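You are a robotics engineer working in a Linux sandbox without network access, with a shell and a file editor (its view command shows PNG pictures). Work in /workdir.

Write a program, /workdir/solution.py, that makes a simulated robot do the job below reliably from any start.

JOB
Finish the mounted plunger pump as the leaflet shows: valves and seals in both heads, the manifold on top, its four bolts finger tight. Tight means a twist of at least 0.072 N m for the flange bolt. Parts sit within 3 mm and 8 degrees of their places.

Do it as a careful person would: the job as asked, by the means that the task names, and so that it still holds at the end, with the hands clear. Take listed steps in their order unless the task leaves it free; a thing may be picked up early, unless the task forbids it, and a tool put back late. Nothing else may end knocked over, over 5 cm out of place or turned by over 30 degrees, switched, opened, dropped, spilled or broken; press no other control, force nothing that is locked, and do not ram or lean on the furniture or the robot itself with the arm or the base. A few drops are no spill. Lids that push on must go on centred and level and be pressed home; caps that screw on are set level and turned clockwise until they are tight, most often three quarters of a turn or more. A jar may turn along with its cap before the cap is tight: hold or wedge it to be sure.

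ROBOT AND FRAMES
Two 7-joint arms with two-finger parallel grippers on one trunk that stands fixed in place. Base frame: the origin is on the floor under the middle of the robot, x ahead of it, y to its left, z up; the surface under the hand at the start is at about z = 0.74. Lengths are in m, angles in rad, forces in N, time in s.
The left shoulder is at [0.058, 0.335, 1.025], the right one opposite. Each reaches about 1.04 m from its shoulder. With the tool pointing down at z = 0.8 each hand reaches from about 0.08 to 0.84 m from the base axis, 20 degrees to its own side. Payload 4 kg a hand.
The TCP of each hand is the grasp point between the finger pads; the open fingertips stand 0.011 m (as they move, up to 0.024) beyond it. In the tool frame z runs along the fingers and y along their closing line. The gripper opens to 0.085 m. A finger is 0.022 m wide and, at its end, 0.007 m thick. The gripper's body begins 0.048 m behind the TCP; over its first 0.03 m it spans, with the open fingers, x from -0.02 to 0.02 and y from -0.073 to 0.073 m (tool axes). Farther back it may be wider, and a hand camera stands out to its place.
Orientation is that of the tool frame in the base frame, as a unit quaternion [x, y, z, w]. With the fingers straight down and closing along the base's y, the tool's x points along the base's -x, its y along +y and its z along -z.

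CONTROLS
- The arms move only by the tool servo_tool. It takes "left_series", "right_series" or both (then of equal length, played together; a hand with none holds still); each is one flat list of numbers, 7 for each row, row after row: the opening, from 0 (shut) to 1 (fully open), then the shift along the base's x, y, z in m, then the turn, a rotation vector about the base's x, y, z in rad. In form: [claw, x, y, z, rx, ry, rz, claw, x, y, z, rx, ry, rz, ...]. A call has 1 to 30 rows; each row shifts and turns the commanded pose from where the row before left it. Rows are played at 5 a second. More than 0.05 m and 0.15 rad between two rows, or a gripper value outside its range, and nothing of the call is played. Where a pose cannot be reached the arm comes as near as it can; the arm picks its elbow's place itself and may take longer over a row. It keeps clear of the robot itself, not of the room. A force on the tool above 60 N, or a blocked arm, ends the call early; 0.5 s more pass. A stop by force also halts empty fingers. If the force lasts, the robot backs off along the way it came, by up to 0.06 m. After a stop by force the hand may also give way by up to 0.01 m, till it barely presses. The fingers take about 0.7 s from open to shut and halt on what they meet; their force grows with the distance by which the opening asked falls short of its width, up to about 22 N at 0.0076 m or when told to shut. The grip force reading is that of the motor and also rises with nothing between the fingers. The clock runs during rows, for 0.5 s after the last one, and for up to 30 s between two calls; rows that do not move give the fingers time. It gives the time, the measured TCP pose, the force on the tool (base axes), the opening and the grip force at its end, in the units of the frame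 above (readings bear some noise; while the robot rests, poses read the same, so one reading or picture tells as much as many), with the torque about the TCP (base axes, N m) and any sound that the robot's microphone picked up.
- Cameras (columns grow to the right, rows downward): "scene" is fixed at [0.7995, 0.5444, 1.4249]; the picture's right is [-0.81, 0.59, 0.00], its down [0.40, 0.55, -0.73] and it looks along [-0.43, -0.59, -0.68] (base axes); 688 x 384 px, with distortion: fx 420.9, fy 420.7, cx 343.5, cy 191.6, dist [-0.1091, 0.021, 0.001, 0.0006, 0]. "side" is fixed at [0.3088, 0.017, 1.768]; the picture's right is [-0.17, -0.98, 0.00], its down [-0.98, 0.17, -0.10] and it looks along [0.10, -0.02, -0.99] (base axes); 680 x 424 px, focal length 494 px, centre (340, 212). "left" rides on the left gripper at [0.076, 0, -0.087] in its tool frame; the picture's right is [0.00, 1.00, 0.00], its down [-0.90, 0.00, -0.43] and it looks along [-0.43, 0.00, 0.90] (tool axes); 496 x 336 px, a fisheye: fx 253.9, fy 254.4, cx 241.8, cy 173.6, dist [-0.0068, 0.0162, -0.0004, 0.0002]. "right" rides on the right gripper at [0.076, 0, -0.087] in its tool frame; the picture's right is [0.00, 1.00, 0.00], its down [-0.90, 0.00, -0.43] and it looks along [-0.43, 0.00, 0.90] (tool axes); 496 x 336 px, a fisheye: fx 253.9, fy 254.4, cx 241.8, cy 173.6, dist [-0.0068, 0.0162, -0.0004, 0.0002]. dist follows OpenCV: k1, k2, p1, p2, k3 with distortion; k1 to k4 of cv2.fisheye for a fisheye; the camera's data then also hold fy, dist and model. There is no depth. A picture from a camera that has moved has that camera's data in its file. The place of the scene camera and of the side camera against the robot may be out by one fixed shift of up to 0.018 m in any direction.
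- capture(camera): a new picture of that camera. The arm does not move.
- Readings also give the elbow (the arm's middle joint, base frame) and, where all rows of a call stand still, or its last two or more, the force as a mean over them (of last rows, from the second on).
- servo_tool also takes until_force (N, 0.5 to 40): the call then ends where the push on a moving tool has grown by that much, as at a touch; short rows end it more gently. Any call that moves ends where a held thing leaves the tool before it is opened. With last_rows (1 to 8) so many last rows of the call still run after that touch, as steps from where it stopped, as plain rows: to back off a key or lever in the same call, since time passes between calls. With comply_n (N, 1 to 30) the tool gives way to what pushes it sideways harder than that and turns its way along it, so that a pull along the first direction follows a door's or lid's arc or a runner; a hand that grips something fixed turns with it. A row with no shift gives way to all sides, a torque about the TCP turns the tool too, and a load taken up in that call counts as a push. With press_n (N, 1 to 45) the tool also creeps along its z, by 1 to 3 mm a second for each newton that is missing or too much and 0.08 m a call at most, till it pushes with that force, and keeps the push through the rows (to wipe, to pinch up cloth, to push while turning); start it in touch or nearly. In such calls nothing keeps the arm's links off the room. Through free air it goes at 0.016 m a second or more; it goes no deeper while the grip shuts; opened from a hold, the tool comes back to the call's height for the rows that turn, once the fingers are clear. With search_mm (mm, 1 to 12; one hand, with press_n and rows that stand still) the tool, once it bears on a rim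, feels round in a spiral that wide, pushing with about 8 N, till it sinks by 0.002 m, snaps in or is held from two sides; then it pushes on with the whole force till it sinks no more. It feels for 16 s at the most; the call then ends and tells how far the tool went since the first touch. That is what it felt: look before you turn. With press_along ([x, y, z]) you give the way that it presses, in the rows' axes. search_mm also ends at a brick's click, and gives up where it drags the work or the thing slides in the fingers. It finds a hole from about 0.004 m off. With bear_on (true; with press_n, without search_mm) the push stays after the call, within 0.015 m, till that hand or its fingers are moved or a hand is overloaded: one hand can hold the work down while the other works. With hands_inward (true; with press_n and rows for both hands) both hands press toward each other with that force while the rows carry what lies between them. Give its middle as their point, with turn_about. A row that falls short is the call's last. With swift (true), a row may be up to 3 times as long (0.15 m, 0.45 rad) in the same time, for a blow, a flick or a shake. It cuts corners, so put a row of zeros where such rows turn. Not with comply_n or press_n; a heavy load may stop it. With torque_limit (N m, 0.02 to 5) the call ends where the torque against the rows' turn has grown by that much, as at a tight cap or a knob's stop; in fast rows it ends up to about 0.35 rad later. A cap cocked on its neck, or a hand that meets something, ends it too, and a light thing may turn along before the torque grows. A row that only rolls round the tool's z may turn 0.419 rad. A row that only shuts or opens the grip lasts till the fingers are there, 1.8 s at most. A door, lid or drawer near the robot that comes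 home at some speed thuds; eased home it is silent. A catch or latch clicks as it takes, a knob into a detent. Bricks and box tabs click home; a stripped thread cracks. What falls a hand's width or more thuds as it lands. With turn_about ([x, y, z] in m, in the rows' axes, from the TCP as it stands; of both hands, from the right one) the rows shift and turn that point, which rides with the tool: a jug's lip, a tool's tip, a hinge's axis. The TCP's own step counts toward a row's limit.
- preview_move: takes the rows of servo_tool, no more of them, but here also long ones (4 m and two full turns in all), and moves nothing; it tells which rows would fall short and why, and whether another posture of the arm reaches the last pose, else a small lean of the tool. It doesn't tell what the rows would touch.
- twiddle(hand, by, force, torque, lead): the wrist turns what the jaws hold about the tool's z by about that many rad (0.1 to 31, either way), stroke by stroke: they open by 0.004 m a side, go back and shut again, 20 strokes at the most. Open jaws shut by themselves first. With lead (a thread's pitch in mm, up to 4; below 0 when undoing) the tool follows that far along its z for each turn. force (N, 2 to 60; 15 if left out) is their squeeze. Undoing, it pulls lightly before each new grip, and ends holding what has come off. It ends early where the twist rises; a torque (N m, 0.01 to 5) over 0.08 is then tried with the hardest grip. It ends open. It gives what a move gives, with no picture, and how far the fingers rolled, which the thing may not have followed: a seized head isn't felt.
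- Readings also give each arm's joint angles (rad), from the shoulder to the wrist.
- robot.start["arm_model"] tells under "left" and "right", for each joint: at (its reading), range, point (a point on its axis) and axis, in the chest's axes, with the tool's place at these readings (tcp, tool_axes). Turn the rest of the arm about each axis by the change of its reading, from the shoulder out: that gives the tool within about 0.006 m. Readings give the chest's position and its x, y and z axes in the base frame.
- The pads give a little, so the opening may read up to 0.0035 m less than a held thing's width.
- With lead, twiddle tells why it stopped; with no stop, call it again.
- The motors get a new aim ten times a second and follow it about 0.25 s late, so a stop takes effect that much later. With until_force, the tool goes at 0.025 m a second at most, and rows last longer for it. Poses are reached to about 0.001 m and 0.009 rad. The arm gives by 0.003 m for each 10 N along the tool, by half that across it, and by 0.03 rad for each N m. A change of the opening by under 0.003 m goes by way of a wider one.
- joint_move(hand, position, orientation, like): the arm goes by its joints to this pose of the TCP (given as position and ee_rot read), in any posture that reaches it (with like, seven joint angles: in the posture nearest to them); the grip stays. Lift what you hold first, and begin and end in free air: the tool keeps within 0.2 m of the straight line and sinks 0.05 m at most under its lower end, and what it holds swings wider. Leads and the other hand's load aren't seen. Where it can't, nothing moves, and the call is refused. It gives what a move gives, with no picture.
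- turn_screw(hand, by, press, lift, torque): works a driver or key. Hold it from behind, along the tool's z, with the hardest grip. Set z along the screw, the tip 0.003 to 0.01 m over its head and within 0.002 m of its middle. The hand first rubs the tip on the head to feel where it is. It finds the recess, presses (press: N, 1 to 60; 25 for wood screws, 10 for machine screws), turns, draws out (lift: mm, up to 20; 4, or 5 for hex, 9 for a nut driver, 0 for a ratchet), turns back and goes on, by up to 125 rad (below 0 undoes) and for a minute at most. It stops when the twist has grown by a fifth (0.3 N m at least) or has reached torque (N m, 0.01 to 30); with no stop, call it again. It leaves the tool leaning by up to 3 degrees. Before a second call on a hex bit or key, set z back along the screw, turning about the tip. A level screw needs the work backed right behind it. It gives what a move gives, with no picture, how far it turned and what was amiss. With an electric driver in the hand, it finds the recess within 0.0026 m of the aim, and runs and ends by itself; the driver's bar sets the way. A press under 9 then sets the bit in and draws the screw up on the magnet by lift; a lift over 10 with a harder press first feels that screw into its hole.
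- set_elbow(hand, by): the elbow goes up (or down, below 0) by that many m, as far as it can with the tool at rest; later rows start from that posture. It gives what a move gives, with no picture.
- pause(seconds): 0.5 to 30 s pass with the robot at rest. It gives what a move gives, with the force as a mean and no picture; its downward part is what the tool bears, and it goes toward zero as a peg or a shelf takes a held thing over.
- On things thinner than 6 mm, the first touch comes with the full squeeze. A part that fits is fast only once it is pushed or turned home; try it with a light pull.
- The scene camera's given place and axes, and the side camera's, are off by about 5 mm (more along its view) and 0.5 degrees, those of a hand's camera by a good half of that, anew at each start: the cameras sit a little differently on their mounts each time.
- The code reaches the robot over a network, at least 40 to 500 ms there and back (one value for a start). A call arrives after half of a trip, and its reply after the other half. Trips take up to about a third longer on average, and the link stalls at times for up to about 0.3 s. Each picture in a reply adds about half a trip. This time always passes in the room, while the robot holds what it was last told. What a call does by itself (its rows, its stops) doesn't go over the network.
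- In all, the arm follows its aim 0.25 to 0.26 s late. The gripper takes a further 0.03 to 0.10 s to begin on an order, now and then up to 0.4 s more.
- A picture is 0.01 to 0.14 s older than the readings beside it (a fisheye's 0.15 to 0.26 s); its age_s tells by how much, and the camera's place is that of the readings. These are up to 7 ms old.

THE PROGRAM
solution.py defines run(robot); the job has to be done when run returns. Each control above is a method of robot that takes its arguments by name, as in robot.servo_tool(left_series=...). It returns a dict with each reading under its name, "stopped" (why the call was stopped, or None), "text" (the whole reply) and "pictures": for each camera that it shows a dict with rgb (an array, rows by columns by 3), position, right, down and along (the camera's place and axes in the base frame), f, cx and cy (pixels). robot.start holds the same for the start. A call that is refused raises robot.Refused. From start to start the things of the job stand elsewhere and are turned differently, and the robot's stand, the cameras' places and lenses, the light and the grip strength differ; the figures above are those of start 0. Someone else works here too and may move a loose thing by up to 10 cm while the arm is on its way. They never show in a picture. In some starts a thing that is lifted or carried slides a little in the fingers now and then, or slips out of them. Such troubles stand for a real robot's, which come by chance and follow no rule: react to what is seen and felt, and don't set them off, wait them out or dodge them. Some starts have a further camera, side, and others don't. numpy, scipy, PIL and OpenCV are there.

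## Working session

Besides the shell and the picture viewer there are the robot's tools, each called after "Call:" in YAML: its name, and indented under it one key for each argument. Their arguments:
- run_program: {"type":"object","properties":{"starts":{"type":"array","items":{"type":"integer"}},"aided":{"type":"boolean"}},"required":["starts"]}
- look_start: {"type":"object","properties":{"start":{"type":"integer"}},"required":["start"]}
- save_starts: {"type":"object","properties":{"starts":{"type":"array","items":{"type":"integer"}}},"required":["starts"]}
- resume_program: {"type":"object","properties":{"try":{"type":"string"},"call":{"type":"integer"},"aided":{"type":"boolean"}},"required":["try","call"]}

Start 0 reads:
time_s: 0.0
left_position: [0.4895, 0.2358, 1.0723]
left_ee_rot: [0.0, 1.0, 0.0, 0.0]
left_wrist_force: [0.5, 0.1, -0.3]
left_wrist_torque: [-0.02, -0.01, -0.01]
left_grip_width: 0.0852
left_grasp_force: 0.1
left_joint angles: [-0.293, 0.41, -0.78, 1.379, 0.284, 1.468, 2.667]
left_elbow: [0.2147, 0.385, 1.4137]
right_position: [0.5252, -0.1388, 1.032]
right_ee_rot: [-0.001, 1.0, 0.001, 0.0]
right_wrist_force: [-0.3, 0.5, -0.1]
right_wrist_torque: [-0.02, -0.01, -0.02]
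right_grip_width: 0.0853
right_grasp_force: 0.1
right_joint angles: [0.002, 0.567, -0.691, 1.258, 0.353, 1.435, 2.482]
right_elbow: [0.2836, -0.3363, 1.3808]
chest position: [0.0001, -0.0, 1.0246]
chest axes: [[1.0, 0.0004, 0.0], [-0.0004, 1.0, 0.0], [0.0, 0.0, 1.0]]
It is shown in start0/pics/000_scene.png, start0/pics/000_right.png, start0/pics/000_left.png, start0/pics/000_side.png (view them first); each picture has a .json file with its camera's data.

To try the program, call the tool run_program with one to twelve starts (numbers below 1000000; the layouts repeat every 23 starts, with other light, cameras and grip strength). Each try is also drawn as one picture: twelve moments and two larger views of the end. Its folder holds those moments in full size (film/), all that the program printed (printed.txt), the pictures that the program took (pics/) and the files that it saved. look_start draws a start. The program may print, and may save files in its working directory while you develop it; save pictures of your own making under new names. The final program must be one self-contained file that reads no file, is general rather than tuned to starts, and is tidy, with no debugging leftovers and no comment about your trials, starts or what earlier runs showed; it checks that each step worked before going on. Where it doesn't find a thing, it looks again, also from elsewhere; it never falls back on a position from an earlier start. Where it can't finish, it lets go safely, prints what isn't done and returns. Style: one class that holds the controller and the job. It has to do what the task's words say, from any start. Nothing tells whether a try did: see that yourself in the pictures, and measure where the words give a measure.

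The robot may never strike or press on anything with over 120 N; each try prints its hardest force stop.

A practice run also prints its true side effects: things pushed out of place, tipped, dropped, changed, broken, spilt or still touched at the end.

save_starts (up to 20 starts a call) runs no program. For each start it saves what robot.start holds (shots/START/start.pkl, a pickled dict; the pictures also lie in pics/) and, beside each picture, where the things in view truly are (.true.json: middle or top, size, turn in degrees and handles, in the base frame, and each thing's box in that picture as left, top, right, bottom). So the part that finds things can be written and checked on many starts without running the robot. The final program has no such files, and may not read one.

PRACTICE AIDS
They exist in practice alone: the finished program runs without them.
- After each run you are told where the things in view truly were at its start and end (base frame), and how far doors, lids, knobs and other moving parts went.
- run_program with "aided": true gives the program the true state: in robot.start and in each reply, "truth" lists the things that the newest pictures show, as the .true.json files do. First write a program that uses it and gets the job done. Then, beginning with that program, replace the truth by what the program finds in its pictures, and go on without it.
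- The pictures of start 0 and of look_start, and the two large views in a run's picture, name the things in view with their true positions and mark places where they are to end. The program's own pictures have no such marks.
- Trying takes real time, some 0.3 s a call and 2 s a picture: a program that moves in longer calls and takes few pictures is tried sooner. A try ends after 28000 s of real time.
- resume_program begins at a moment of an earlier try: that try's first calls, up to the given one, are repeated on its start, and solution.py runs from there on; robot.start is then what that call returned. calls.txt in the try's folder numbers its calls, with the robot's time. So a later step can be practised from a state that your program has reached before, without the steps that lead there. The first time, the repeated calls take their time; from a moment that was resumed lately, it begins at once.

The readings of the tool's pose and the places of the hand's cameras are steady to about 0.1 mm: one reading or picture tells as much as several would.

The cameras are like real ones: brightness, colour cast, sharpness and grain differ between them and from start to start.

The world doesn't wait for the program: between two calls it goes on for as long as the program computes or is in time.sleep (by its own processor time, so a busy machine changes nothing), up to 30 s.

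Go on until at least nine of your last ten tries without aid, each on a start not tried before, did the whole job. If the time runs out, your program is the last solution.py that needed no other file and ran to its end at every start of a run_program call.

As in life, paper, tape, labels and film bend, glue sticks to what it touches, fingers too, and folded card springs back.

```bash
cd /workdir; ls -laR . | head -60; cat start0/pics/*.json
```

```text
.:
total 16
drwxr-xr-x  4 agent agent 4096 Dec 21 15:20 .
drwxr-xr-x 22 root  root  4096 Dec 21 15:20 ..
drwxr-xr-x  2 agent agent 4096 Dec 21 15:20 pics
drwxr-xr-x  3 agent agent 4096 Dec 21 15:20 start0

./pics:
total 8
drwxr-xr-x 2 agent agent 4096 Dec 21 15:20 .
drwxr-xr-x 4 agent agent 4096 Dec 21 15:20 ..

./start0:
total 12
drwxr-xr-x 3 agent agent 4096 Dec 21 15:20 .
drwxr-xr-x 4 agent agent 4096 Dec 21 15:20 ..
drwxr-xr-x 2 agent agent 4096 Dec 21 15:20 pics

./start0/pics:
total 1256
drwxr-xr-x 2 agent agent   4096 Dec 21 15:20 .
drwxr-xr-x 3 agent agent   4096 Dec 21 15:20 ..
-rw-r--r-- 1 agent agent    273 Jan  1  1970 000_left.json
-rw-r--r-- 1 agent agent 237599 Jan  1  1970 000_left.png
-rw-r--r-- 1 agent agent    272 Jan  1  1970 000_right.json
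-rw-r--r-- 1 agent agent 239316 Jan  1  1970 000_right.png
-rw-r--r-- 1 agent agent    273 Jan  1  1970 000_scene.json
-rw-r--r-- 1 agent agent 396688 Jan  1  1970 000_scene.png
-rw-r--r-- 1 agent agent    197 Jan  1  1970 000_side.json
-rw-r--r-- 1 agent agent 378699 Jan  1  1970 000_side.png
{"position": [0.4136, 0.235, 1.1586], "right": [-0.0003, 1.0, -0.0007], "down": [0.9027, 0.0005, 0.4303], "along": [0.4303, -0.0006, -0.9027], "f": 253.9, "cx": 241.8, "cy": 173.6, "fy": 254.4, "dist": [-0.0068, 0.0162, -0.0004, 0.0002], "model": "fisheye", "age_s": 0.181}{"position": [0.449, -0.1397, 1.1188], "right": [-0.0015, 1.0, 0.0018], "down": [0.9027, 0.0006, 0.4304], "along": [0.4303, 0.0023, -0.9027], "f": 253.9, "cx": 241.8, "cy": 173.6, "fy": 254.4, "dist": [-0.0068, 0.0162, -0.0004, 0.0002], "model": "fisheye", "age_s": 0.211}{"position": [0.7995, 0.5444, 1.4249], "right": [-0.8069, 0.5907, 0.0], "down": [0.4019, 0.549, -0.7328], "along": [-0.4329, -0.5913, -0.6804], "f": 420.9, "cx": 343.5, "cy": 191.6, "fy": 420.7, "dist": [-0.1091, 0.021, 0.001, 0.0006, 0], "model": "radial", "age_s": 0.097}{"position": [0.3088, 0.017, 1.768], "right": [-0.1742, -0.9847, 0.0], "down": [-0.9793, 0.1732, -0.1045], "along": [0.1029, -0.0182, -0.9945], "f": 493.5, "cx": 340.0, "cy": 212.0, "age_s": 0.102}
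```

View /workdir/start0/pics/000_scene.png

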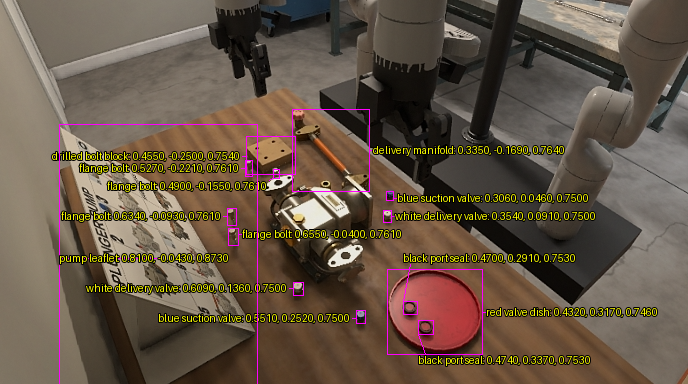

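View /workdir/start0/pics/000_right.png

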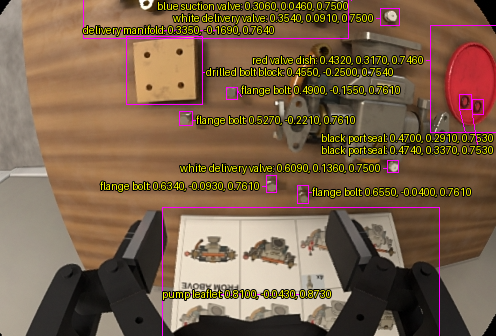

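View /workdir/start0/pics/000_left.png

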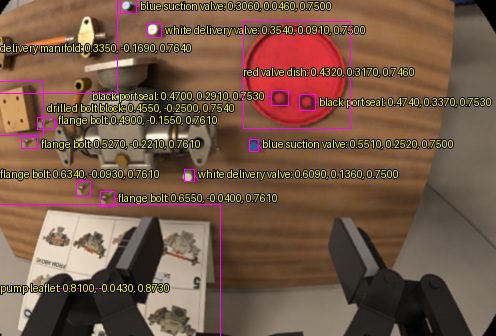

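View /workdir/start0/pics/000_side.png

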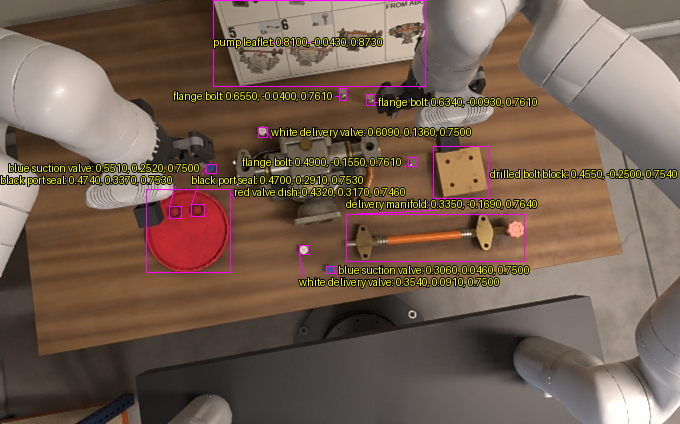

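Call:
save_starts:
  starts: [0,1,2,3,4,5,6,7,8,9,10,11]

```text
shots/0: start.pkl, pics/000_scene.true.json, pics/000_right.true.json, pics/000_left.true.json, pics/000_side.true.json
shots/1: start.pkl, pics/000_scene.true.json, pics/000_right.true.json, pics/000_left.true.json, pics/000_side.true.json
shots/2: start.pkl, pics/000_scene.true.json, pics/000_right.true.json, pics/000_left.true.json, pics/000_side.true.json
shots/3: start.pkl, pics/000_scene.true.json, pics/000_right.true.json, pics/000_left.true.json, pics/000_side.true.json
shots/4: start.pkl, pics/000_scene.true.json, pics/000_right.true.json, pics/000_left.true.json, pics/000_side.true.json
shots/5: start.pkl, pics/000_scene.true.json, pics/000_right.true.json, pics/000_left.true.json, pics/000_side.true.json
shots/6: start.pkl, pics/000_scene.true.json, pics/000_right.true.json, pics/000_left.true.json, pics/000_side.true.json
shots/7: start.pkl, pics/000_scene.true.json, pics/000_right.true.json, pics/000_left.true.json, pics/000_side.true.json
shots/8: start.pkl, pics/000_scene.true.json, pics/000_right.true.json, pics/000_left.true.json, pics/000_side.true.json
shots/9: start.pkl, pics/000_scene.true.json, pics/000_right.true.json, pics/000_left.true.json, pics/000_side.true.json
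shots/10: start.pkl, pics/000_scene.true.json, pics/000_right.true.json, pics/000_left.true.json, pics/000_side.true.json
shots/11: start.pkl, pics/000_scene.true.json, pics/000_right.true.json, pics/000_left.true.json, pics/000_side.true.json
```

```bash
cd /workdir; nproc; free -g; python3 -c "import cv2,scipy,numpy,sys;print(cv2.__version__,scipy.__version__,numpy.__version__,sys.version)"; pip list 2>/dev/null | head -50
```

```text
2
               total        used        free      shared  buff/cache   available
Mem:               3           0           3           0           0           3
Swap:              0           0           0
4.12.0 1.16.1 2.3.5 3.13.15 (main, Aug  5 2026, 12:25:43) [GCC 15.3.0]
```

```bash
cd /workdir; ls -R shots/0; cat shots/0/pics/000_side.true.json; echo; cat shots/0/pics/000_scene.true.json; python3 -c "
import pickle
d=pickle.load(open('shots/0/start.pkl','rb'))
for k,v in d.items():
    if k=='pictures':
        for c,p in v.items(): print(c,{a:(b if a!='rgb' else b.shape) for a,b in p.items()})
    else: print(k,v)
"
```

```text
shots/0:
pics
start.pkl

shots/0/pics:
000_left.json
000_left.png
000_left.true.json
000_right.json
000_right.png
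000_right.true.json
000_scene.json
000_scene.png
000_scene.true.json
000_side.json
000_side.png
000_side.true.json
{"time_s": 0.0, "things": [{"name": "blue suction valve", "centre": [0.551, 0.252, 0.75], "size": [0.015, 0.015, 0.02], "yaw": 137.0, "tilt": 0, "foot_top_z": [0.74, 0.76], "box": [206, 164, 216, 173]}, {"name": "white delivery valve", "centre": [0.609, 0.136, 0.75], "size": [0.017, 0.017, 0.019], "yaw": -57.0, "tilt": 0, "foot_top_z": [0.74, 0.759], "box": [258, 127, 267, 137]}, {"name": "black port seal", "centre": [0.47, 0.291, 0.753], "size": [0.025, 0.025, 0.005], "yaw": -95.0, "tilt": 0, "foot_top_z": [0.751, 0.756], "box": [191, 204, 204, 216]}, {"name": "blue suction valve", "centre": [0.306, 0.046, 0.75], "size": [0.015, 0.015, 0.02], "yaw": -126.0, "tilt": 0, "foot_top_z": [0.74, 0.76], "box": [326, 266, 334, 273]}, {"name": "white delivery valve", "centre": [0.354, 0.091, 0.75], "size": [0.017, 0.017, 0.019], "yaw": 103.0, "tilt": 0, "foot_top_z": [0.74, 0.759], "box": [299, 245, 308, 254]}, {"name": "black port seal", "centre": [0.474, 0.337, 0.753], "size": [0.025, 0.025, 0.005], "yaw": -95.0, "tilt": 0, "foot_top_z": [0.751, 0.756], "box": [169, 206, 181, 218]}, {"name": "delivery manifold", "centre": [0.335, -0.169, 0.764], "size": [0.351, 0.071, 0.048], "yaw": -95.0, "tilt": 0, "foot_top_z": [0.74, 0.788], "box": [346, 214, 524, 261]}, {"name": "flange bolt", "centre": [0.527, -0.221, 0.761], "size": [0.015, 0.013, 0.042], "yaw": 31.0, "tilt": 0, "foot_top_z": [0.74, 0.782]}, {"name": "flange bolt", "centre": [0.634, -0.093, 0.761], "size": [0.015, 0.013, 0.042], "yaw": 6.0, "tilt": 0, "foot_top_z": [0.74, 0.782], "box": [366, 94, 374, 105]}, {"name": "flange bolt", "centre": [0.655, -0.04, 0.761], "size": [0.015, 0.013, 0.042], "yaw": 166.0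, "tilt": 0, "foot_top_z": [0.74, 0.782], "box": [339, 88, 346, 100]}, {"name": "flange bolt", "centre": [0.49, -0.155, 0.761], "size": [0.015, 0.013, 0.042], "yaw": -121.0, "tilt": 0, "foot_top_z": [0.74, 0.782], "box": [408, 157, 416, 166]}, {"name": "drilled bolt block", "centre": [0.455, -0.25, 0.754], "size": [0.09, 0.09, 0.028], "yaw": -90.0, "tilt": 0, "foot_top_z": [0.74, 0.768], "box": [433, 146, 488, 198]}, {"name": "red valve dish", "centre": [0.432, 0.317, 0.746], "size": [0.168, 0.168, 0.013], "yaw": -95.0, "tilt": 0, "foot_top_z": [0.74, 0.753], "box": [146, 189, 230, 272]}, {"name": "pump leaflet", "centre": [0.81, -0.043, 0.873], "size": [0.42, 0.193, 0.265], "yaw": -91.0, "tilt": 0, "foot_top_z": [0.74, 1.005], "box": [213, 0, 425, 86]}]}
{"time_s": 0.0, "things": [{"name": "blue suction valve", "centre": [0.551, 0.252, 0.75], "size": [0.015, 0.015, 0.02], "yaw": 137.0, "tilt": 0, "foot_top_z": [0.74, 0.76], "box": [356, 310, 365, 323]}, {"name": "white delivery valve", "centre": [0.609, 0.136, 0.75], "size": [0.017, 0.017, 0.019], "yaw": -57.0, "tilt": 0, "foot_top_z": [0.74, 0.759], "box": [293, 282, 303, 295]}, {"name": "black port seal", "centre": [0.47, 0.291, 0.753], "size": [0.025, 0.025, 0.005], "yaw": -95.0, "tilt": 0, "foot_top_z": [0.751, 0.756], "box": [403, 301, 417, 314]}, {"name": "blue suction valve", "centre": [0.306, 0.046, 0.75], "size": [0.015, 0.015, 0.02], "yaw": -126.0, "tilt": 0, "foot_top_z": [0.74, 0.76], "box": [386, 191, 393, 200]}, {"name": "white delivery valve", "centre": [0.354, 0.091, 0.75], "size": [0.017, 0.017, 0.019], "yaw": 103.0, "tilt": 0, "foot_top_z": [0.74, 0.759], "box": [383, 210, 391, 222]}, {"name": "black port seal", "centre": [0.474, 0.337, 0.753], "size": [0.025, 0.025, 0.005], "yaw": -95.0, "tilt": 0, "foot_top_z":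 [0.751, 0.756], "box": [418, 320, 433, 334]}, {"name": "delivery manifold", "centre": [0.335, -0.169, 0.764], "size": [0.351, 0.071, 0.048], "yaw": -95.0, "tilt": 0, "foot_top_z": [0.74, 0.788], "box": [292, 109, 369, 191]}, {"name": "flange bolt", "centre": [0.527, -0.221, 0.761], "size": [0.015, 0.013, 0.042], "yaw": 31.0, "tilt": 0, "foot_top_z": [0.74, 0.782], "box": [245, 160, 252, 176]}, {"name": "flange bolt", "centre": [0.634, -0.093, 0.761], "size": [0.015, 0.013, 0.042], "yaw": 6.0, "tilt": 0, "foot_top_z": [0.74, 0.782], "box": [227, 208, 236, 225]}, {"name": "flange bolt", "centre": [0.655, -0.04, 0.761], "size": [0.015, 0.013, 0.042], "yaw": 166.0, "tilt": 0, "foot_top_z": [0.74, 0.782], "box": [228, 228, 238, 245]}, {"name": "flange bolt", "centre": [0.49, -0.155, 0.761], "size": [0.015, 0.013, 0.042], "yaw": -121.0, "tilt": 0, "foot_top_z": [0.74, 0.782], "box": [273, 169, 279, 178]}, {"name": "drilled bolt block", "centre": [0.455, -0.25, 0.754], "size": [0.09, 0.09, 0.028], "yaw": -90.0, "tilt": 0, "foot_top_z": [0.74, 0.768], "box": [246, 136, 295, 174]}, {"name": "red valve dish", "centre": [0.432, 0.317, 0.746], "size": [0.168, 0.168, 0.013], "yaw": -95.0, "tilt": 0, "foot_top_z": [0.74, 0.753], "box": [387, 269, 482, 354]}, {"name": "pump leaflet", "centre": [0.81, -0.043, 0.873], "size": [0.42, 0.193, 0.265], "yaw": -91.0, "tilt": 0, "foot_top_z": [0.74, 1.005], "box": [59, 124, 257, 398]}]}stopped None
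text time_s: 0.0
left_position: [0.4895, 0.2358, 1.0723]
left_ee_rot: [0.0, 1.0, 0.0, 0.0]
left_wrist_force: [0.5, 0.1, -0.3]
left_wrist_torque: [-0.02, -0.01, -0.01]
left_grip_width: 0.0852
left_grasp_force: 0.1
left_joint angles: [-0.293, 0.41, -0.78, 1.379, 0.284, 1.468, 2.667]
left_elbow: [0.2147, 0.385, 1.4137]
right_position: [0.5252, -0.1388, 1.032]
right_ee_rot: [-0.001, 1.0, 0.001, 0.0]
right_wrist_force: [-0.3, 0.5, -0.1]
right_wrist_torque: [-0.02, -0.01, -0.02]
right_grip_width: 0.0853
right_grasp_force: 0.1
right_joint angles: [0.002, 0.567, -0.691, 1.258, 0.353, 1.435, 2.482]
right_elbow: [0.2836, -0.3363, 1.3808]
chest position: [0.0001, -0.0, 1.0246]
chest axes: [[1.0, 0.0004, 0.0], [-0.0004, 1.0, 0.0], [0.0, 0.0, 1.0]]
time_s 0.0
left_position [0.4895, 0.2358, 1.0723]
left_ee_rot [0.0, 1.0, 0.0, 0.0]
left_wrist_force [0.5, 0.1, -0.3]
left_wrist_torque [-0.02, -0.01, -0.01]
left_grip_width 0.0852
left_grasp_force 0.1
left_joint angles [-0.293, 0.41, -0.78, 1.379, 0.284, 1.468, 2.667]
left_elbow [0.2147, 0.385, 1.4137]
right_position [0.5252, -0.1388, 1.032]
right_ee_rot [-0.001, 1.0, 0.001, 0.0]
right_wrist_force [-0.3, 0.5, -0.1]
right_wrist_torque [-0.02, -0.01, -0.02]
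right_grip_width 0.0853
right_grasp_force 0.1
right_joint angles [0.002, 0.567, -0.691, 1.258, 0.353, 1.435, 2.482]
right_elbow [0.2836, -0.3363, 1.3808]
chest position [0.0001, -0.0, 1.0246]
chest axes [[1.0, 0.0004, 0.0], [-0.0004, 1.0, 0.0], [0.0, 0.0, 1.0]]
scene {'position': array([0.7995, 0.5444, 1.4249]), 'right': array([-0.8069,  0.5907,  0.    ]), 'down': array([ 0.4019,  0.549 , -0.7328]), 'along': array([-0.4329, -0.5913, -0.6804]), 'f': 420.9, 'cx': 343.5, 'cy': 191.6, 'fy': 420.7, 'dist': array([-0.1091,  0.021 ,  0.001 ,  0.0006,  0.    ]), 'model': 'radial', 'age_s': 0.097, 'rgb': (384, 688, 3)}
right {'position': array([ 0.449 , -0.1397,  1.1188]), 'right': array([-0.0015,  1.    ,  0.0018]), 'down': array([9.027e-01, 6.000e-04, 4.304e-01]), 'along': array([ 0.4303,  0.0023, -0.9027]), 'f': 253.9, 'cx': 241.8, 'cy': 173.6, 'fy': 254.4, 'dist': array([-0.0068,  0.0162, -0.0004,  0.0002]), 'model': 'fisheye', 'age_s': 0.211, 'rgb': (336, 496, 3)}
left {'position': array([0.4136, 0.235 , 1.1586]), 'right': array([-3.e-04,  1.e+00, -7.e-04]), 'down': array([9.027e-01, 5.000e-04, 4.303e-01]), 'along': array([ 4.303e-01, -6.000e-04, -9.027e-01]), 'f': 253.9, 'cx': 241.8, 'cy': 173.6, 'fy': 254.4, 'dist': array([-0.0068,  0.0162, -0.0004,  0.0002]), 'model': 'fisheye', 'age_s': 0.181, 'rgb': (336, 496, 3)}
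side {'position': array([0.3088, 0.017 , 1.768 ]), 'right': array([-0.1742, -0.9847,  0.    ]), 'down': array([-0.9793,  0.1732, -0.1045]), 'along': array([ 0.1029, -0.0182, -0.9945]), 'f': 493.5, 'cx': 340.0, 'cy': 212.0, 'age_s': 0.102, 'rgb': (424, 680, 3)}
arm_model {'left': {'at': [-0.29304, 0.40945, -0.77999, 1.37968, 0.28536, 1.46695, 2.66686], 'range': [[-3.05433, 3.05433], [-2.19911, 2.19911], [-3.05433, 3.05433], [0.03491, 2.53073], [-3.05433, 3.05433], [-2.04204, 2.04204], [-3.05433, 3.05433]], 'point': [[0.06, 0.33, -0.1284], [0.0584, 0.3351, 0.0], [0.1368, 0.3654, 0.193], [0.2143, 0.3841, 0.3878], [0.3961, 0.2839, 0.368], [0.4898, 0.2356, 0.357], [0.4897, 0.2355, 0.1896]], 'axis': [[0.0, 0.0, -1.0], [-0.2889, 0.9574, 0.0], [0.3811, 0.115, 0.9174], [0.4123, 0.867, -0.28], [0.8849, -0.4542, -0.1035], [0.4567, 0.8896, 0.0], [0.0, 0.0, -1.0]], 'slides': [False, False, False, False, False, False, False], 'tcp': [0.4897, 0.2355, 0.0475], 'tool_axes': [[-1.0, -0.0005, 0.0], [-0.0005, 1.0, 0.0], [0.0, 0.0, -1.0]]}, 'right': {'at': [0.00227, 0.56776, -0.69167, 1.25803, 0.35168, 1.43396, 2.48203], 'range': [[-3.05433, 3.05433], [-2.19911, 2.19911], [-3.05433, 3.05433], [0.03491, 2.53073], [-3.05433, 3.05433], [-2.04204, 2.04204], [-3.05433, 3.05433]], 'point': [[0.06, -0.33, -0.1284], [0.06, -0.3354, 0.0], [0.1732, -0.3415, 0.1774], [0.2829, -0.3363, 0.3569], [0.4424, -0.2046, 0.331], [0.5251, -0.1399, 0.3167], [0.5251, -0.1394, 0.1493]], 'axis': [[0.0, 0.0, 1.0], [-0.0023, 1.0, 0.0], [-0.5378, -0.0012, -0.8431], [-0.5395, 0.7689, 0.343], [-0.7819, -0.6087, 0.1348], [-0.6141, 0.7892, 0.0018], [-0.0003, -0.0025, 1.0]], 'slides': [False, False, False, False, False, False, False], 'tcp': [0.5251, -0.139, 0.0072], 'tool_axes': [[-1.0, -0.0017, -0.0003], [-0.0017, 1.0, 0.0025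], [0.0003, 0.0025, -1.0]]}}
```

Call:
save_starts:
  starts: [12,13,14,15,16,17,18,19,20,21,22]

```text
shots/12: start.pkl, pics/000_scene.true.json, pics/000_right.true.json, pics/000_left.true.json, pics/000_side.true.json
shots/13: start.pkl, pics/000_scene.true.json, pics/000_right.true.json, pics/000_left.true.json, pics/000_side.true.json
shots/14: start.pkl, pics/000_scene.true.json, pics/000_right.true.json, pics/000_left.true.json, pics/000_side.true.json
shots/15: start.pkl, pics/000_scene.true.json, pics/000_right.true.json, pics/000_left.true.json, pics/000_side.true.json
shots/16: start.pkl, pics/000_scene.true.json, pics/000_right.true.json, pics/000_left.true.json, pics/000_side.true.json
shots/17: start.pkl, pics/000_scene.true.json, pics/000_right.true.json, pics/000_left.true.json, pics/000_side.true.json
shots/18: start.pkl, pics/000_scene.true.json, pics/000_right.true.json, pics/000_left.true.json, pics/000_side.true.json
shots/19: start.pkl, pics/000_scene.true.json, pics/000_right.true.json, pics/000_left.true.json, pics/000_side.true.json
shots/20: start.pkl, pics/000_scene.true.json, pics/000_right.true.json, pics/000_left.true.json, pics/000_side.true.json
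shots/21: start.pkl, pics/000_scene.true.json, pics/000_right.true.json, pics/000_left.true.json, pics/000_side.true.json
shots/22: start.pkl, pics/000_scene.true.json, pics/000_right.true.json, pics/000_left.true.json, pics/000_side.true.json
```

```bash
cd /workdir; cat > dump.py <<'E'
import json,glob,pickle,numpy as np
from PIL import Image
for s in range(23):
    d=pickle.load(open(f'shots/{s}/start.pkl','rb'))
    th={}
    for f in glob.glob(f'shots/{s}/pics/*.true.json'):
        for t in json.load(open(f))['things']:
            th[(t['name'],tuple(t['centre']))]=t
    print('start',s,list(d['pictures']),d['left_position'],d['right_position'],d['chest position'],[ (p['rgb'].shape,p['f']) for p in d['pictures'].values()])
    for k in sorted(th):
        t=th[k]; print('   ',t['name'],t['centre'],t['size'],t['yaw'],t['tilt'],t['foot_top_z'])
E
python3 dump.py > dump.txt; head -120 dump.txt; grep start dump.txt
```

```text
start 0 ['scene', 'right', 'left', 'side'] [0.4895, 0.2358, 1.0723] [0.5252, -0.1388, 1.032] [0.0001, -0.0, 1.0246] [((384, 688, 3), 420.9), ((336, 496, 3), 253.9), ((336, 496, 3), 253.9), ((424, 680, 3), 493.5)]
    black port seal [0.47, 0.291, 0.753] [0.025, 0.025, 0.005] -95.0 0 [0.751, 0.756]
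    black port seal [0.474, 0.337, 0.753] [0.025, 0.025, 0.005] -95.0 0 [0.751, 0.756]
    blue suction valve [0.306, 0.046, 0.75] [0.015, 0.015, 0.02] -126.0 0 [0.74, 0.76]
    blue suction valve [0.551, 0.252, 0.75] [0.015, 0.015, 0.02] 137.0 0 [0.74, 0.76]
    delivery manifold [0.335, -0.169, 0.764] [0.351, 0.071, 0.048] -95.0 0 [0.74, 0.788]
    drilled bolt block [0.455, -0.25, 0.754] [0.09, 0.09, 0.028] -90.0 0 [0.74, 0.768]
    flange bolt [0.49, -0.155, 0.761] [0.015, 0.013, 0.042] -121.0 0 [0.74, 0.782]
    flange bolt [0.527, -0.221, 0.761] [0.015, 0.013, 0.042] 31.0 0 [0.74, 0.782]
    flange bolt [0.634, -0.093, 0.761] [0.015, 0.013, 0.042] 6.0 0 [0.74, 0.782]
    flange bolt [0.655, -0.04, 0.761] [0.015, 0.013, 0.042] 166.0 0 [0.74, 0.782]
    pump leaflet [0.81, -0.043, 0.873] [0.42, 0.193, 0.265] -91.0 0 [0.74, 1.005]
    red valve dish [0.432, 0.317, 0.746] [0.168, 0.168, 0.013] -95.0 0 [0.74, 0.753]
    white delivery valve [0.354, 0.091, 0.75] [0.017, 0.017, 0.019] 103.0 0 [0.74, 0.759]
    white delivery valve [0.609, 0.136, 0.75] [0.017, 0.017, 0.019] -57.0 0 [0.74, 0.759]
start 1 ['scene', 'right', 'left', 'side'] [0.4671, 0.2777, 1.0964] [0.4331, -0.1548, 1.1021] [-0.0001, 0.0002, 1.0247] [((384, 688, 3), 475.4), ((336, 496, 3), 253.9), ((336, 496, 3), 253.9), ((424, 680, 3), 410.6)]
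    black port seal [0.58, 0.353, 0.753] [0.025, 0.025, 0.005] -75.0 0 [0.751, 0.756]
    black port seal [0.592, 0.308, 0.753] [0.025, 0.025, 0.005] -75.0 0 [0.751, 0.756]
    blue suction valve [0.409, 0.047, 0.75] [0.015, 0.015, 0.02] -2.0 0 [0.74, 0.76]
    blue suction valve [0.772, 0.237, 0.75] [0.015, 0.015, 0.02] -48.0 0 [0.74, 0.76]
    delivery manifold [0.488, -0.001, 0.764] [0.351, 0.071, 0.048] -91.0 0 [0.74, 0.788]
    drilled bolt block [0.605, -0.3, 0.754] [0.09, 0.09, 0.028] -90.0 0 [0.74, 0.768]
    flange bolt [0.417, -0.058, 0.761] [0.015, 0.013, 0.042] -97.0 0 [0.74, 0.782]
    flange bolt [0.555, -0.187, 0.761] [0.015, 0.013, 0.042] 48.0 0 [0.74, 0.782]
    flange bolt [0.571, -0.101, 0.761] [0.015, 0.013, 0.042] -90.0 0 [0.74, 0.782]
    flange bolt [0.612, -0.181, 0.761] [0.015, 0.013, 0.042] -111.0 0 [0.74, 0.782]
    red valve dish [0.548, 0.32, 0.746] [0.168, 0.168, 0.013] -75.0 0 [0.74, 0.753]
    white delivery valve [0.563, -0.063, 0.75] [0.017, 0.017, 0.019] -93.0 0 [0.74, 0.759]
    white delivery valve [0.787, 0.336, 0.75] [0.017, 0.017, 0.019] 95.0 0 [0.74, 0.759]
start 2 ['scene', 'right', 'left', 'side'] [0.5189, 0.1613, 1.0183] [0.4872, -0.2413, 1.0223] [-0.0001, -0.0002, 1.0247] [((384, 688, 3), 400.5), ((336, 496, 3), 253.9), ((336, 496, 3), 253.9), ((424, 680, 3), 539.4)]
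    black port seal [0.672, 0.246, 0.753] [0.025, 0.025, 0.005] -101.0 0 [0.751, 0.756]
    black port seal [0.68, 0.291, 0.753] [0.025, 0.025, 0.005] -101.0 0 [0.751, 0.756]
    blue suction valve [0.525, 0.015, 0.75] [0.015, 0.015, 0.02] 45.0 0 [0.74, 0.76]
    blue suction valve [0.628, 0.112, 0.75] [0.015, 0.015, 0.02] -169.0 0 [0.74, 0.76]
    delivery manifold [0.408, -0.111, 0.764] [0.351, 0.071, 0.048] 80.0 0 [0.74, 0.788]
    drilled bolt block [0.555, -0.35, 0.754] [0.09, 0.09, 0.028] -90.0 0 [0.74, 0.768]
    flange bolt [0.411, -0.321, 0.761] [0.015, 0.013, 0.042] 61.0 0 [0.74, 0.782]
    flange bolt [0.593, -0.234, 0.761] [0.015, 0.013, 0.042] 152.0 0 [0.74, 0.782]
    flange bolt [0.627, -0.234, 0.761] [0.015, 0.013, 0.042] -97.0 0 [0.74, 0.782]
    flange bolt [0.724, -0.328, 0.761] [0.015, 0.013, 0.042] 110.0 0 [0.74, 0.782]
    pump leaflet [0.874, -0.015, 0.873] [0.42, 0.193, 0.265] -85.0 0 [0.74, 1.005]
    red valve dish [0.637, 0.276, 0.746] [0.168, 0.168, 0.013] -101.0 0 [0.74, 0.753]
    white delivery valve [0.508, 0.217, 0.75] [0.017, 0.017, 0.019] -25.0 0 [0.74, 0.759]
    white delivery valve [0.551, 0.083, 0.75] [0.017, 0.017, 0.019] -24.0 0 [0.74, 0.759]
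start 3 ['scene', 'right', 'left', 'side'] [0.4401, 0.4936, 1.0656] [0.452, 0.0834, 1.0298] [0.0001, 0.0, 1.0249] [((384, 688, 3), 365.3), ((336, 496, 3), 253.9), ((336, 496, 3), 253.9), ((424, 680, 3), 467.2)]
    black port seal [0.485, 0.677, 0.753] [0.025, 0.025, 0.005] -87.0 0 [0.751, 0.756]
    black port seal [0.487, 0.632, 0.753] [0.025, 0.025, 0.005] -87.0 0 [0.751, 0.756]
    blue suction valve [0.274, 0.634, 0.75] [0.015, 0.015, 0.02] -33.0 0 [0.74, 0.76]
    blue suction valve [0.519, 0.524, 0.75] [0.015, 0.015, 0.02] 0.0 0 [0.74, 0.76]
    delivery manifold [0.344, 0.33, 0.764] [0.351, 0.071, 0.048] -103.0 0 [0.74, 0.788]
    drilled bolt block [0.455, 0.05, 0.754] [0.09, 0.09, 0.028] -90.0 0 [0.74, 0.768]
    flange bolt [0.371, 0.019, 0.761] [0.015, 0.013, 0.042] -166.0 0 [0.74, 0.782]
    flange bolt [0.467, 0.215, 0.761] [0.015, 0.013, 0.042] 124.0 0 [0.74, 0.782]
    flange bolt [0.566, 0.136, 0.761] [0.015, 0.013, 0.042] 158.0 0 [0.74, 0.782]
    flange bolt [0.602, 0.041, 0.761] [0.015, 0.013, 0.042] -55.0 0 [0.74, 0.782]
    pump leaflet [0.776, 0.455, 0.873] [0.42, 0.193, 0.265] -93.0 0 [0.74, 1.005]
    red valve dish [0.446, 0.653, 0.746] [0.168, 0.168, 0.013] -87.0 0 [0.74, 0.753]
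    white delivery valve [0.267, 0.559, 0.75] [0.017, 0.017, 0.019] -122.0 0 [0.74, 0.759]
    white delivery valve [0.616, 0.597, 0.75] [0.017, 0.017, 0.019] 105.0 0 [0.74, 0.759]
start 4 ['scene', 'right', 'left', 'side'] [0.449, 0.0991, 1.0383] [0.4884, -0.2384, 1.0328] [0.0001, 0.0001, 1.0248] [((384, 688, 3), 475.4), ((336, 496, 3), 253.9), ((336, 496, 3), 253.9), ((424, 680, 3), 487.8)]
    black port seal [0.463, 0.178, 0.753] [0.025, 0.025, 0.005] -104.0 0 [0.751, 0.756]
    black port seal [0.474, 0.222, 0.753] [0.025, 0.025, 0.005] -104.0 0 [0.751, 0.756]
    blue suction valve [0.448, 0.048, 0.75] [0.015, 0.015, 0.02] 103.0 0 [0.74, 0.76]
    blue suction valve [0.54, 0.063, 0.75] [0.015, 0.015, 0.02] 115.0 0 [0.74, 0.76]
    delivery manifold [0.366, -0.093, 0.764] [0.351, 0.071, 0.048] -92.0 0 [0.74, 0.788]
    drilled bolt block [0.505, -0.4, 0.754] [0.09, 0.09, 0.028] -90.0 0 [0.74, 0.768]
    flange bolt [0.434, -0.26, 0.761] [0.015, 0.013, 0.042] -22.0 0 [0.74, 0.782]
    flange bolt [0.438, -0.125, 0.761] [0.015, 0.013, 0.042] 51.0 0 [0.74, 0.782]
    flange bolt [0.633, -0.256, 0.761] [0.015, 0.013, 0.042] -70.0 0 [0.74, 0.782]
    flange bolt [0.669, -0.239, 0.761] [0.015, 0.013, 0.042] 27.0 0 [0.74, 0.782]
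    pump leaflet [0.786, 0.034, 0.873] [0.42, 0.193, 0.265] -85.0 0 [0.74, 1.005]
    red valve dish [0.43, 0.21, 0.746] [0.168, 0.168, 0.013] -104.0 0 [0.74, 0.753]
    white delivery valve [0.476, -0.012, 0.75] [0.017, 0.017, 0.019] 33.0 0 [0.74, 0.759]
    white delivery valve [0.492, 0.046, 0.75] [0.017, 0.017, 0.019] -138.0 0 [0.74, 0.759]
start 5 ['scene', 'right', 'left', 'side'] [0.477, 0.2601, 1.038] [0.4407, -0.1311, 1.0857] [0.0001, 0.0, 1.0247] [((384, 688, 3), 401.1), ((336, 496, 3), 253.9), ((336, 496, 3), 253.9), ((424, 680, 3), 507.7)]
    black port seal [0.485, 0.267, 0.753] [0.025, 0.025, 0.005] -90.0 0 [0.751, 0.756]
    black port seal [0.485, 0.313, 0.753] [0.025, 0.025, 0.005] -90.0 0 [0.751, 0.756]
    blue suction valve [0.408, 0.131, 0.75] [0.015, 0.015, 0.02] -76.0 0 [0.74, 0.76]
    blue suction valve [0.415, 0.165, 0.75] [0.015, 0.015, 0.02] 96.0 0 [0.74, 0.76]
    delivery manifold [0.299, 0.066, 0.764] [0.351, 0.071, 0.048] -88.0 0 [0.74, 0.788]
    drilled bolt block [0.455, -0.3, 0.754] [0.09, 0.09, 0.028] -90.0 0 [0.74, 0.768]
    flange bolt [0.308, -0.423, 0.761] [0.015, 0.013, 0.042] -63.0 0 [0.74, 0.782]
    flange bolt [0.337, -0.194, 0.761] [0.015, 0.013, 0.042] -11.0 0 [0.74, 0.782]
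    flange bolt [0.445, -0.154, 0.761] [0.015, 0.013, 0.042] 57.0 0 [0.74, 0.782]
    flange bolt [0.574, -0.198, 0.761] [0.015, 0.013, 0.042] -133.0 0 [0.74, 0.782]
    pump leaflet [0.75, 0.118, 0.873] [0.42, 0.193, 0.265] -110.0 0 [0.74, 1.005]
    red valve dish [0.445, 0.29, 0.746] [0.168, 0.168, 0.013] -90.0 0 [0.74, 0.753]
    white delivery valve [0.514, 0.172, 0.75] [0.017, 0.017, 0.019] 115.0 0 [0.74, 0.759]
    white delivery valve [0.548, 0.23, 0.75] [0.017, 0.017, 0.019] -83.0 0 [0.74, 0.759]
start 6 ['scene', 'right', 'left', 'side'] [0.4648, 0.2814, 1.0815] [0.4429, -0.1236, 1.0713] [-0.0001, -0.0, 1.0248] [((384, 688, 3), 404.5), ((336, 496, 3), 253.9), ((336, 496, 3), 253.9), ((424, 680, 3), 506.0)]
    black port seal [0.58, 0.246, 0.753] [0.025, 0.025, 0.005] -99.0 0 [0.751, 0.756]
    black port seal [0.587, 0.292, 0.753] [0.025, 0.025, 0.005] -99.0 0 [0.751, 0.756]
    blue suction valve [0.353, 0.007, 0.75] [0.015, 0.015, 0.02] -153.0 0 [0.74, 0.76]
    blue suction valve [0.539, 0.149, 0.75] [0.015, 0.015, 0.02] -162.0 0 [0.74, 0.76]
    delivery manifold [0.417, -0.017, 0.764] [0.351, 0.071, 0.048] -90.0 0 [0.74, 0.788]
    drilled bolt block [0.579, -0.297, 0.754] [0.09, 0.09, 0.028] -74.0 0 [0.74, 0.768]
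    flange bolt [0.481, -0.131, 0.761] [0.015, 0.013, 0.042] 0.0 0 [0.74, 0.782]
    flange bolt [0.488, -0.033, 0.761] [0.015, 0.013, 0.042] -49.0 0 [0.74, 0.782]
    flange bolt [0.524, -0.173, 0.761] [0.015, 0.013, 0.042] 52.0 0 [0.74, 0.782]
    flange bolt [0.613, -0.238, 0.761] [0.015, 0.013, 0.042] -127.0 0 [0.74, 0.782]
    red valve dish [0.544, 0.275, 0.746] [0.168, 0.168, 0.013] -99.0 0 [0.74, 0.753]
    white delivery valve [0.371, 0.277, 0.75] [0.017, 0.017, 0.019] 138.0 0 [0.74, 0.759]
    white delivery valve [0.591, 0.436, 0.75] [0.017, 0.017, 0.019] -74.0 0 [0.74, 0.759]
start 7 ['scene', 'right', 'left', 'side'] [0.468, 0.2761, 1.0293] [0.433, -0.1548, 1.0834] [-0.0001, 0.0002, 1.0249] [((384, 688, 3), 460.1), ((336, 496, 3), 253.9), ((336, 496, 3), 253.9), ((424, 680, 3), 582.5)]
    black port seal [0.595, 0.269, 0.753] [0.025, 0.025, 0.005] -94.0 0 [0.751, 0.756]
    black port seal [0.598, 0.315, 0.753] [0.025, 0.025, 0.005] -94.0 0 [0.751, 0.756]
    blue suction valve [0.545, 0.404, 0.75] [0.015, 0.015, 0.02] -56.0 0 [0.74, 0.76]
    blue suction valve [0.584, 0.152, 0.75] [0.015, 0.015, 0.02] -62.0 0 [0.74, 0.76]
    delivery manifold [0.393, 0.02, 0.764] [0.351, 0.071, 0.048] -91.0 0 [0.74, 0.788]
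    drilled bolt block [0.555, -0.3, 0.754] [0.09, 0.09, 0.028] -90.0 0 [0.74, 0.768]
    flange bolt [0.471, -0.361, 0.761] [0.015, 0.013, 0.042] -110.0 0 [0.74, 0.782]
    flange bolt [0.472, -0.041, 0.761] [0.015, 0.013, 0.042] 123.0 0 [0.74, 0.782]
    flange bolt [0.522, -0.169, 0.761] [0.015, 0.013, 0.042] -132.0 0 [0.74, 0.782]
    flange bolt [0.524, -0.116, 0.761] [0.015, 0.013, 0.042] 42.0 0 [0.74, 0.782]
    pump leaflet [0.771, 0.132, 0.873] [0.42, 0.193, 0.265] -87.0 0 [0.74, 1.005]
    red valve dish [0.556, 0.295, 0.746] [0.168, 0.168, 0.013] -94.0 0 [0.74, 0.753]
    white delivery valve [0.514, 0.149, 0.75] [0.017, 0.017, 0.019] 47.0 0 [0.74, 0.759]
    white delivery valve [0.521, 0.096, 0.75] [0.017, 0.017, 0.019] 133.0 0 [0.74, 0.759]
start 8 ['scene', 'right', 'left', 'side'] [0.4856, 0.244, 1.058] [0.4241, -0.1779, 1.0731] [-0.0001, -0.0001, 1.0249] [((384, 688, 3), 475.4), ((336, 496, 3), 253.9), ((336, 496, 3), 253.9), ((424, 680, 3), 493.7)]
    black port seal [0.539, 0.309, 0.753] [0.025, 0.025, 0.005] -87.0 0 [0.751, 0.756]
start 0 ['scene', 'right', 'left', 'side'] [0.4895, 0.2358, 1.0723] [0.5252, -0.1388, 1.032] [0.0001, -0.0, 1.0246] [((384, 688, 3), 420.9), ((336, 496, 3), 253.9), ((336, 496, 3), 253.9), ((424, 680, 3), 493.5)]
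start 1 ['scene', 'right', 'left', 'side'] [0.4671, 0.2777, 1.0964] [0.4331, -0.1548, 1.1021] [-0.0001, 0.0002, 1.0247] [((384, 688, 3), 475.4), ((336, 496, 3), 253.9), ((336, 496, 3), 253.9), ((424, 680, 3), 410.6)]
start 2 ['scene', 'right', 'left', 'side'] [0.5189, 0.1613, 1.0183] [0.4872, -0.2413, 1.0223] [-0.0001, -0.0002, 1.0247] [((384, 688, 3), 400.5), ((336, 496, 3), 253.9), ((336, 496, 3), 253.9), ((424, 680, 3), 539.4)]
start 3 ['scene', 'right', 'left', 'side'] [0.4401, 0.4936, 1.0656] [0.452, 0.0834, 1.0298] [0.0001, 0.0, 1.0249] [((384, 688, 3), 365.3), ((336, 496, 3), 253.9), ((336, 496, 3), 253.9), ((424, 680, 3), 467.2)]
start 4 ['scene', 'right', 'left', 'side'] [0.449, 0.0991, 1.0383] [0.4884, -0.2384, 1.0328] [0.0001, 0.0001, 1.0248] [((384, 688, 3), 475.4), ((336, 496, 3), 253.9), ((336, 496, 3), 253.9), ((424, 680, 3), 487.8)]
start 5 ['scene', 'right', 'left', 'side'] [0.477, 0.2601, 1.038] [0.4407, -0.1311, 1.0857] [0.0001, 0.0, 1.0247] [((384, 688, 3), 401.1), ((336, 496, 3), 253.9), ((336, 496, 3), 253.9), ((424, 680, 3), 507.7)]
start 6 ['scene', 'right', 'left', 'side'] [0.4648, 0.2814, 1.0815] [0.4429, -0.1236, 1.0713] [-0.0001, -0.0, 1.0248] [((384, 688, 3), 404.5), ((336, 496, 3), 253.9), ((336, 496, 3), 253.9), ((424, 680, 3), 506.0)]
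start 7 ['scene', 'right', 'left', 'side'] [0.468, 0.2761, 1.0293] [0.433, -0.1548, 1.0834] [-0.0001, 0.0002, 1.0249] [((384, 688, 3), 460.1), ((336, 496, 3), 253.9), ((336, 496, 3), 253.9), ((424, 680, 3), 582.5)]
start 8 ['scene', 'right', 'left', 'side'] [0.4856, 0.244, 1.058] [0.4241, -0.1779, 1.0731] [-0.0001, -0.0001, 1.0249] [((384, 688, 3), 475.4), ((336, 496, 3), 253.9), ((336, 496, 3), 253.9), ((424, 680, 3), 493.7)]
start 9 ['scene', 'right', 'left', 'side'] [0.4259, 0.3383, 1.0867] [0.374, -0.0397, 1.0673] [0.0001, 0.0001, 1.0248] [((384, 688, 3), 429.6), ((336, 496, 3), 253.9), ((336, 496, 3), 253.9), ((424, 680, 3), 465.4)]
start 10 ['scene', 'right', 'left', 'side'] [0.4205, 0.1858, 1.0873] [0.5001, -0.2133, 1.0264] [0.0001, 0.0, 1.0249] [((384, 688, 3), 445.9), ((336, 496, 3), 253.9), ((336, 496, 3), 253.9), ((424, 680, 3), 490.3)]
start 11 ['scene', 'right', 'left', 'side'] [0.4359, 0.1466, 1.0959] [0.4693, -0.2738, 1.041] [-0.0, 0.0001, 1.0248] [((384, 688, 3), 353.6), ((336, 496, 3), 253.9), ((336, 496, 3), 253.9), ((424, 680, 3), 480.6)]
start 12 ['scene', 'right', 'left', 'side'] [0.488, 0.2393, 1.0187] [0.4331, -0.1542, 1.0655] [0.0, 0.0001, 1.0247] [((384, 688, 3), 416.4), ((336, 496, 3), 253.9), ((336, 496, 3), 253.9), ((424, 680, 3), 453.9)]
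start 13 ['scene', 'right', 'left', 'side'] [0.4942, 0.2264, 1.0481] [0.4902, -0.2348, 1.0478] [-0.0001, -0.0001, 1.0246] [((384, 688, 3), 475.4), ((336, 496, 3), 253.9), ((336, 496, 3), 253.9), ((424, 680, 3), 582.5)]
start 14 ['scene', 'right', 'left', 'side'] [0.4996, 0.2142, 1.0359] [0.4293, -0.1656, 1.0684] [0.0, 0.0, 1.0247] [((384, 688, 3), 385.7), ((336, 496, 3), 253.9), ((336, 496, 3), 253.9), ((424, 680, 3), 438.6)]
start 15 ['scene', 'right', 'left', 'side'] [0.4154, 0.3513, 1.0823] [0.4482, -0.1027, 1.0686] [-0.0002, 0.0, 1.0247] [((384, 688, 3), 399.4), ((336, 496, 3), 253.9), ((336, 496, 3), 253.9), ((424, 680, 3), 473.5)]
start 16 ['scene', 'right', 'left', 'side'] [0.4381, 0.3217, 1.073] [0.3731, -0.0493, 1.1219] [0.0002, 0.0, 1.0247] [((384, 688, 3), 428.3), ((336, 496, 3), 253.9), ((336, 496, 3), 253.9), ((424, 680, 3), 499.0)]
start 17 ['scene', 'right', 'left', 'side'] [0.5497, 0.4359, 1.0431] [0.5301, -0.1188, 1.0213] [-0.0002, -0.0002, 1.0248] [((384, 688, 3), 475.4), ((336, 496, 3), 253.9), ((336, 496, 3), 253.9), ((424, 680, 3), 567.9)]
start 18 ['scene', 'right', 'left', 'side'] [0.4703, 0.2722, 1.0617] [0.437, -0.1424, 1.0795] [0.0001, -0.0002, 1.0248] [((384, 688, 3), 431.2), ((336, 496, 3), 253.9), ((336, 496, 3), 253.9), ((424, 680, 3), 495.8)]
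start 19 ['scene', 'right', 'left', 'side'] [0.4645, 0.2821, 1.0669] [0.501, -0.2105, 1.0511] [0.0, 0.0001, 1.0247] [((384, 688, 3), 475.4), ((336, 496, 3), 253.9), ((336, 496, 3), 253.9), ((424, 680, 3), 582.5)]
start 20 ['scene', 'right', 'left', 'side'] [0.4291, 0.4571, 1.0868] [0.3765, 0.0021, 1.0529] [0.0001, 0.0001, 1.0249] [((384, 688, 3), 456.4), ((336, 496, 3), 253.9), ((336, 496, 3), 253.9), ((424, 680, 3), 444.8)]
start 21 ['scene', 'right', 'left', 'side'] [0.5312, 0.1147, 1.0223] [0.4602, -0.2892, 1.1002] [-0.0001, -0.0, 1.025] [((384, 688, 3), 430.8), ((336, 496, 3), 253.9), ((336, 496, 3), 253.9), ((424, 680, 3), 497.5)]
start 22 ['scene', 'right', 'left', 'side'] [0.503, 0.3744, 1.0681] [0.3741, -0.0392, 1.0851] [-0.0002, 0.0001, 1.0248] [((384, 688, 3), 378.0), ((336, 496, 3), 253.9), ((336, 496, 3), 253.9), ((424, 680, 3), 437.7)]
```

```bash
cd /workdir; cat > mont.py <<'E'
import pickle,numpy as np,cv2
from PIL import Image
for cam,w,h,n in(('scene',688,384,6),('side',680,424,6)):
  ims=[]
  for s in range(23):
    d=pickle.load(open(f'shots/{s}/start.pkl','rb'))
    if cam in d['pictures']:
        im=cv2.resize(d['pictures'][cam]['rgb'],(w,h)).copy()
        cv2.putText(im,str(s),(10,30),0,1,(255,255,0),2)
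        ims.append(im)
  for k in range(0,len(ims),n):
    g=ims[k:k+n]
    while len(g)<n: g.append(np.zeros_like(ims[0]))
    Image.fromarray(np.vstack([np.hstack(g[i:i+2]) for i in range(0,n,2)])).save(f'/tmp/m_{cam}_{k//n}.png')
E
python3 mont.py; ls /tmp/m_*
```

```text
/tmp/m_scene_0.png
/tmp/m_scene_1.png
/tmp/m_scene_2.png
/tmp/m_scene_3.png
/tmp/m_side_0.png
/tmp/m_side_1.png
/tmp/m_side_2.png
/tmp/m_side_3.png
```

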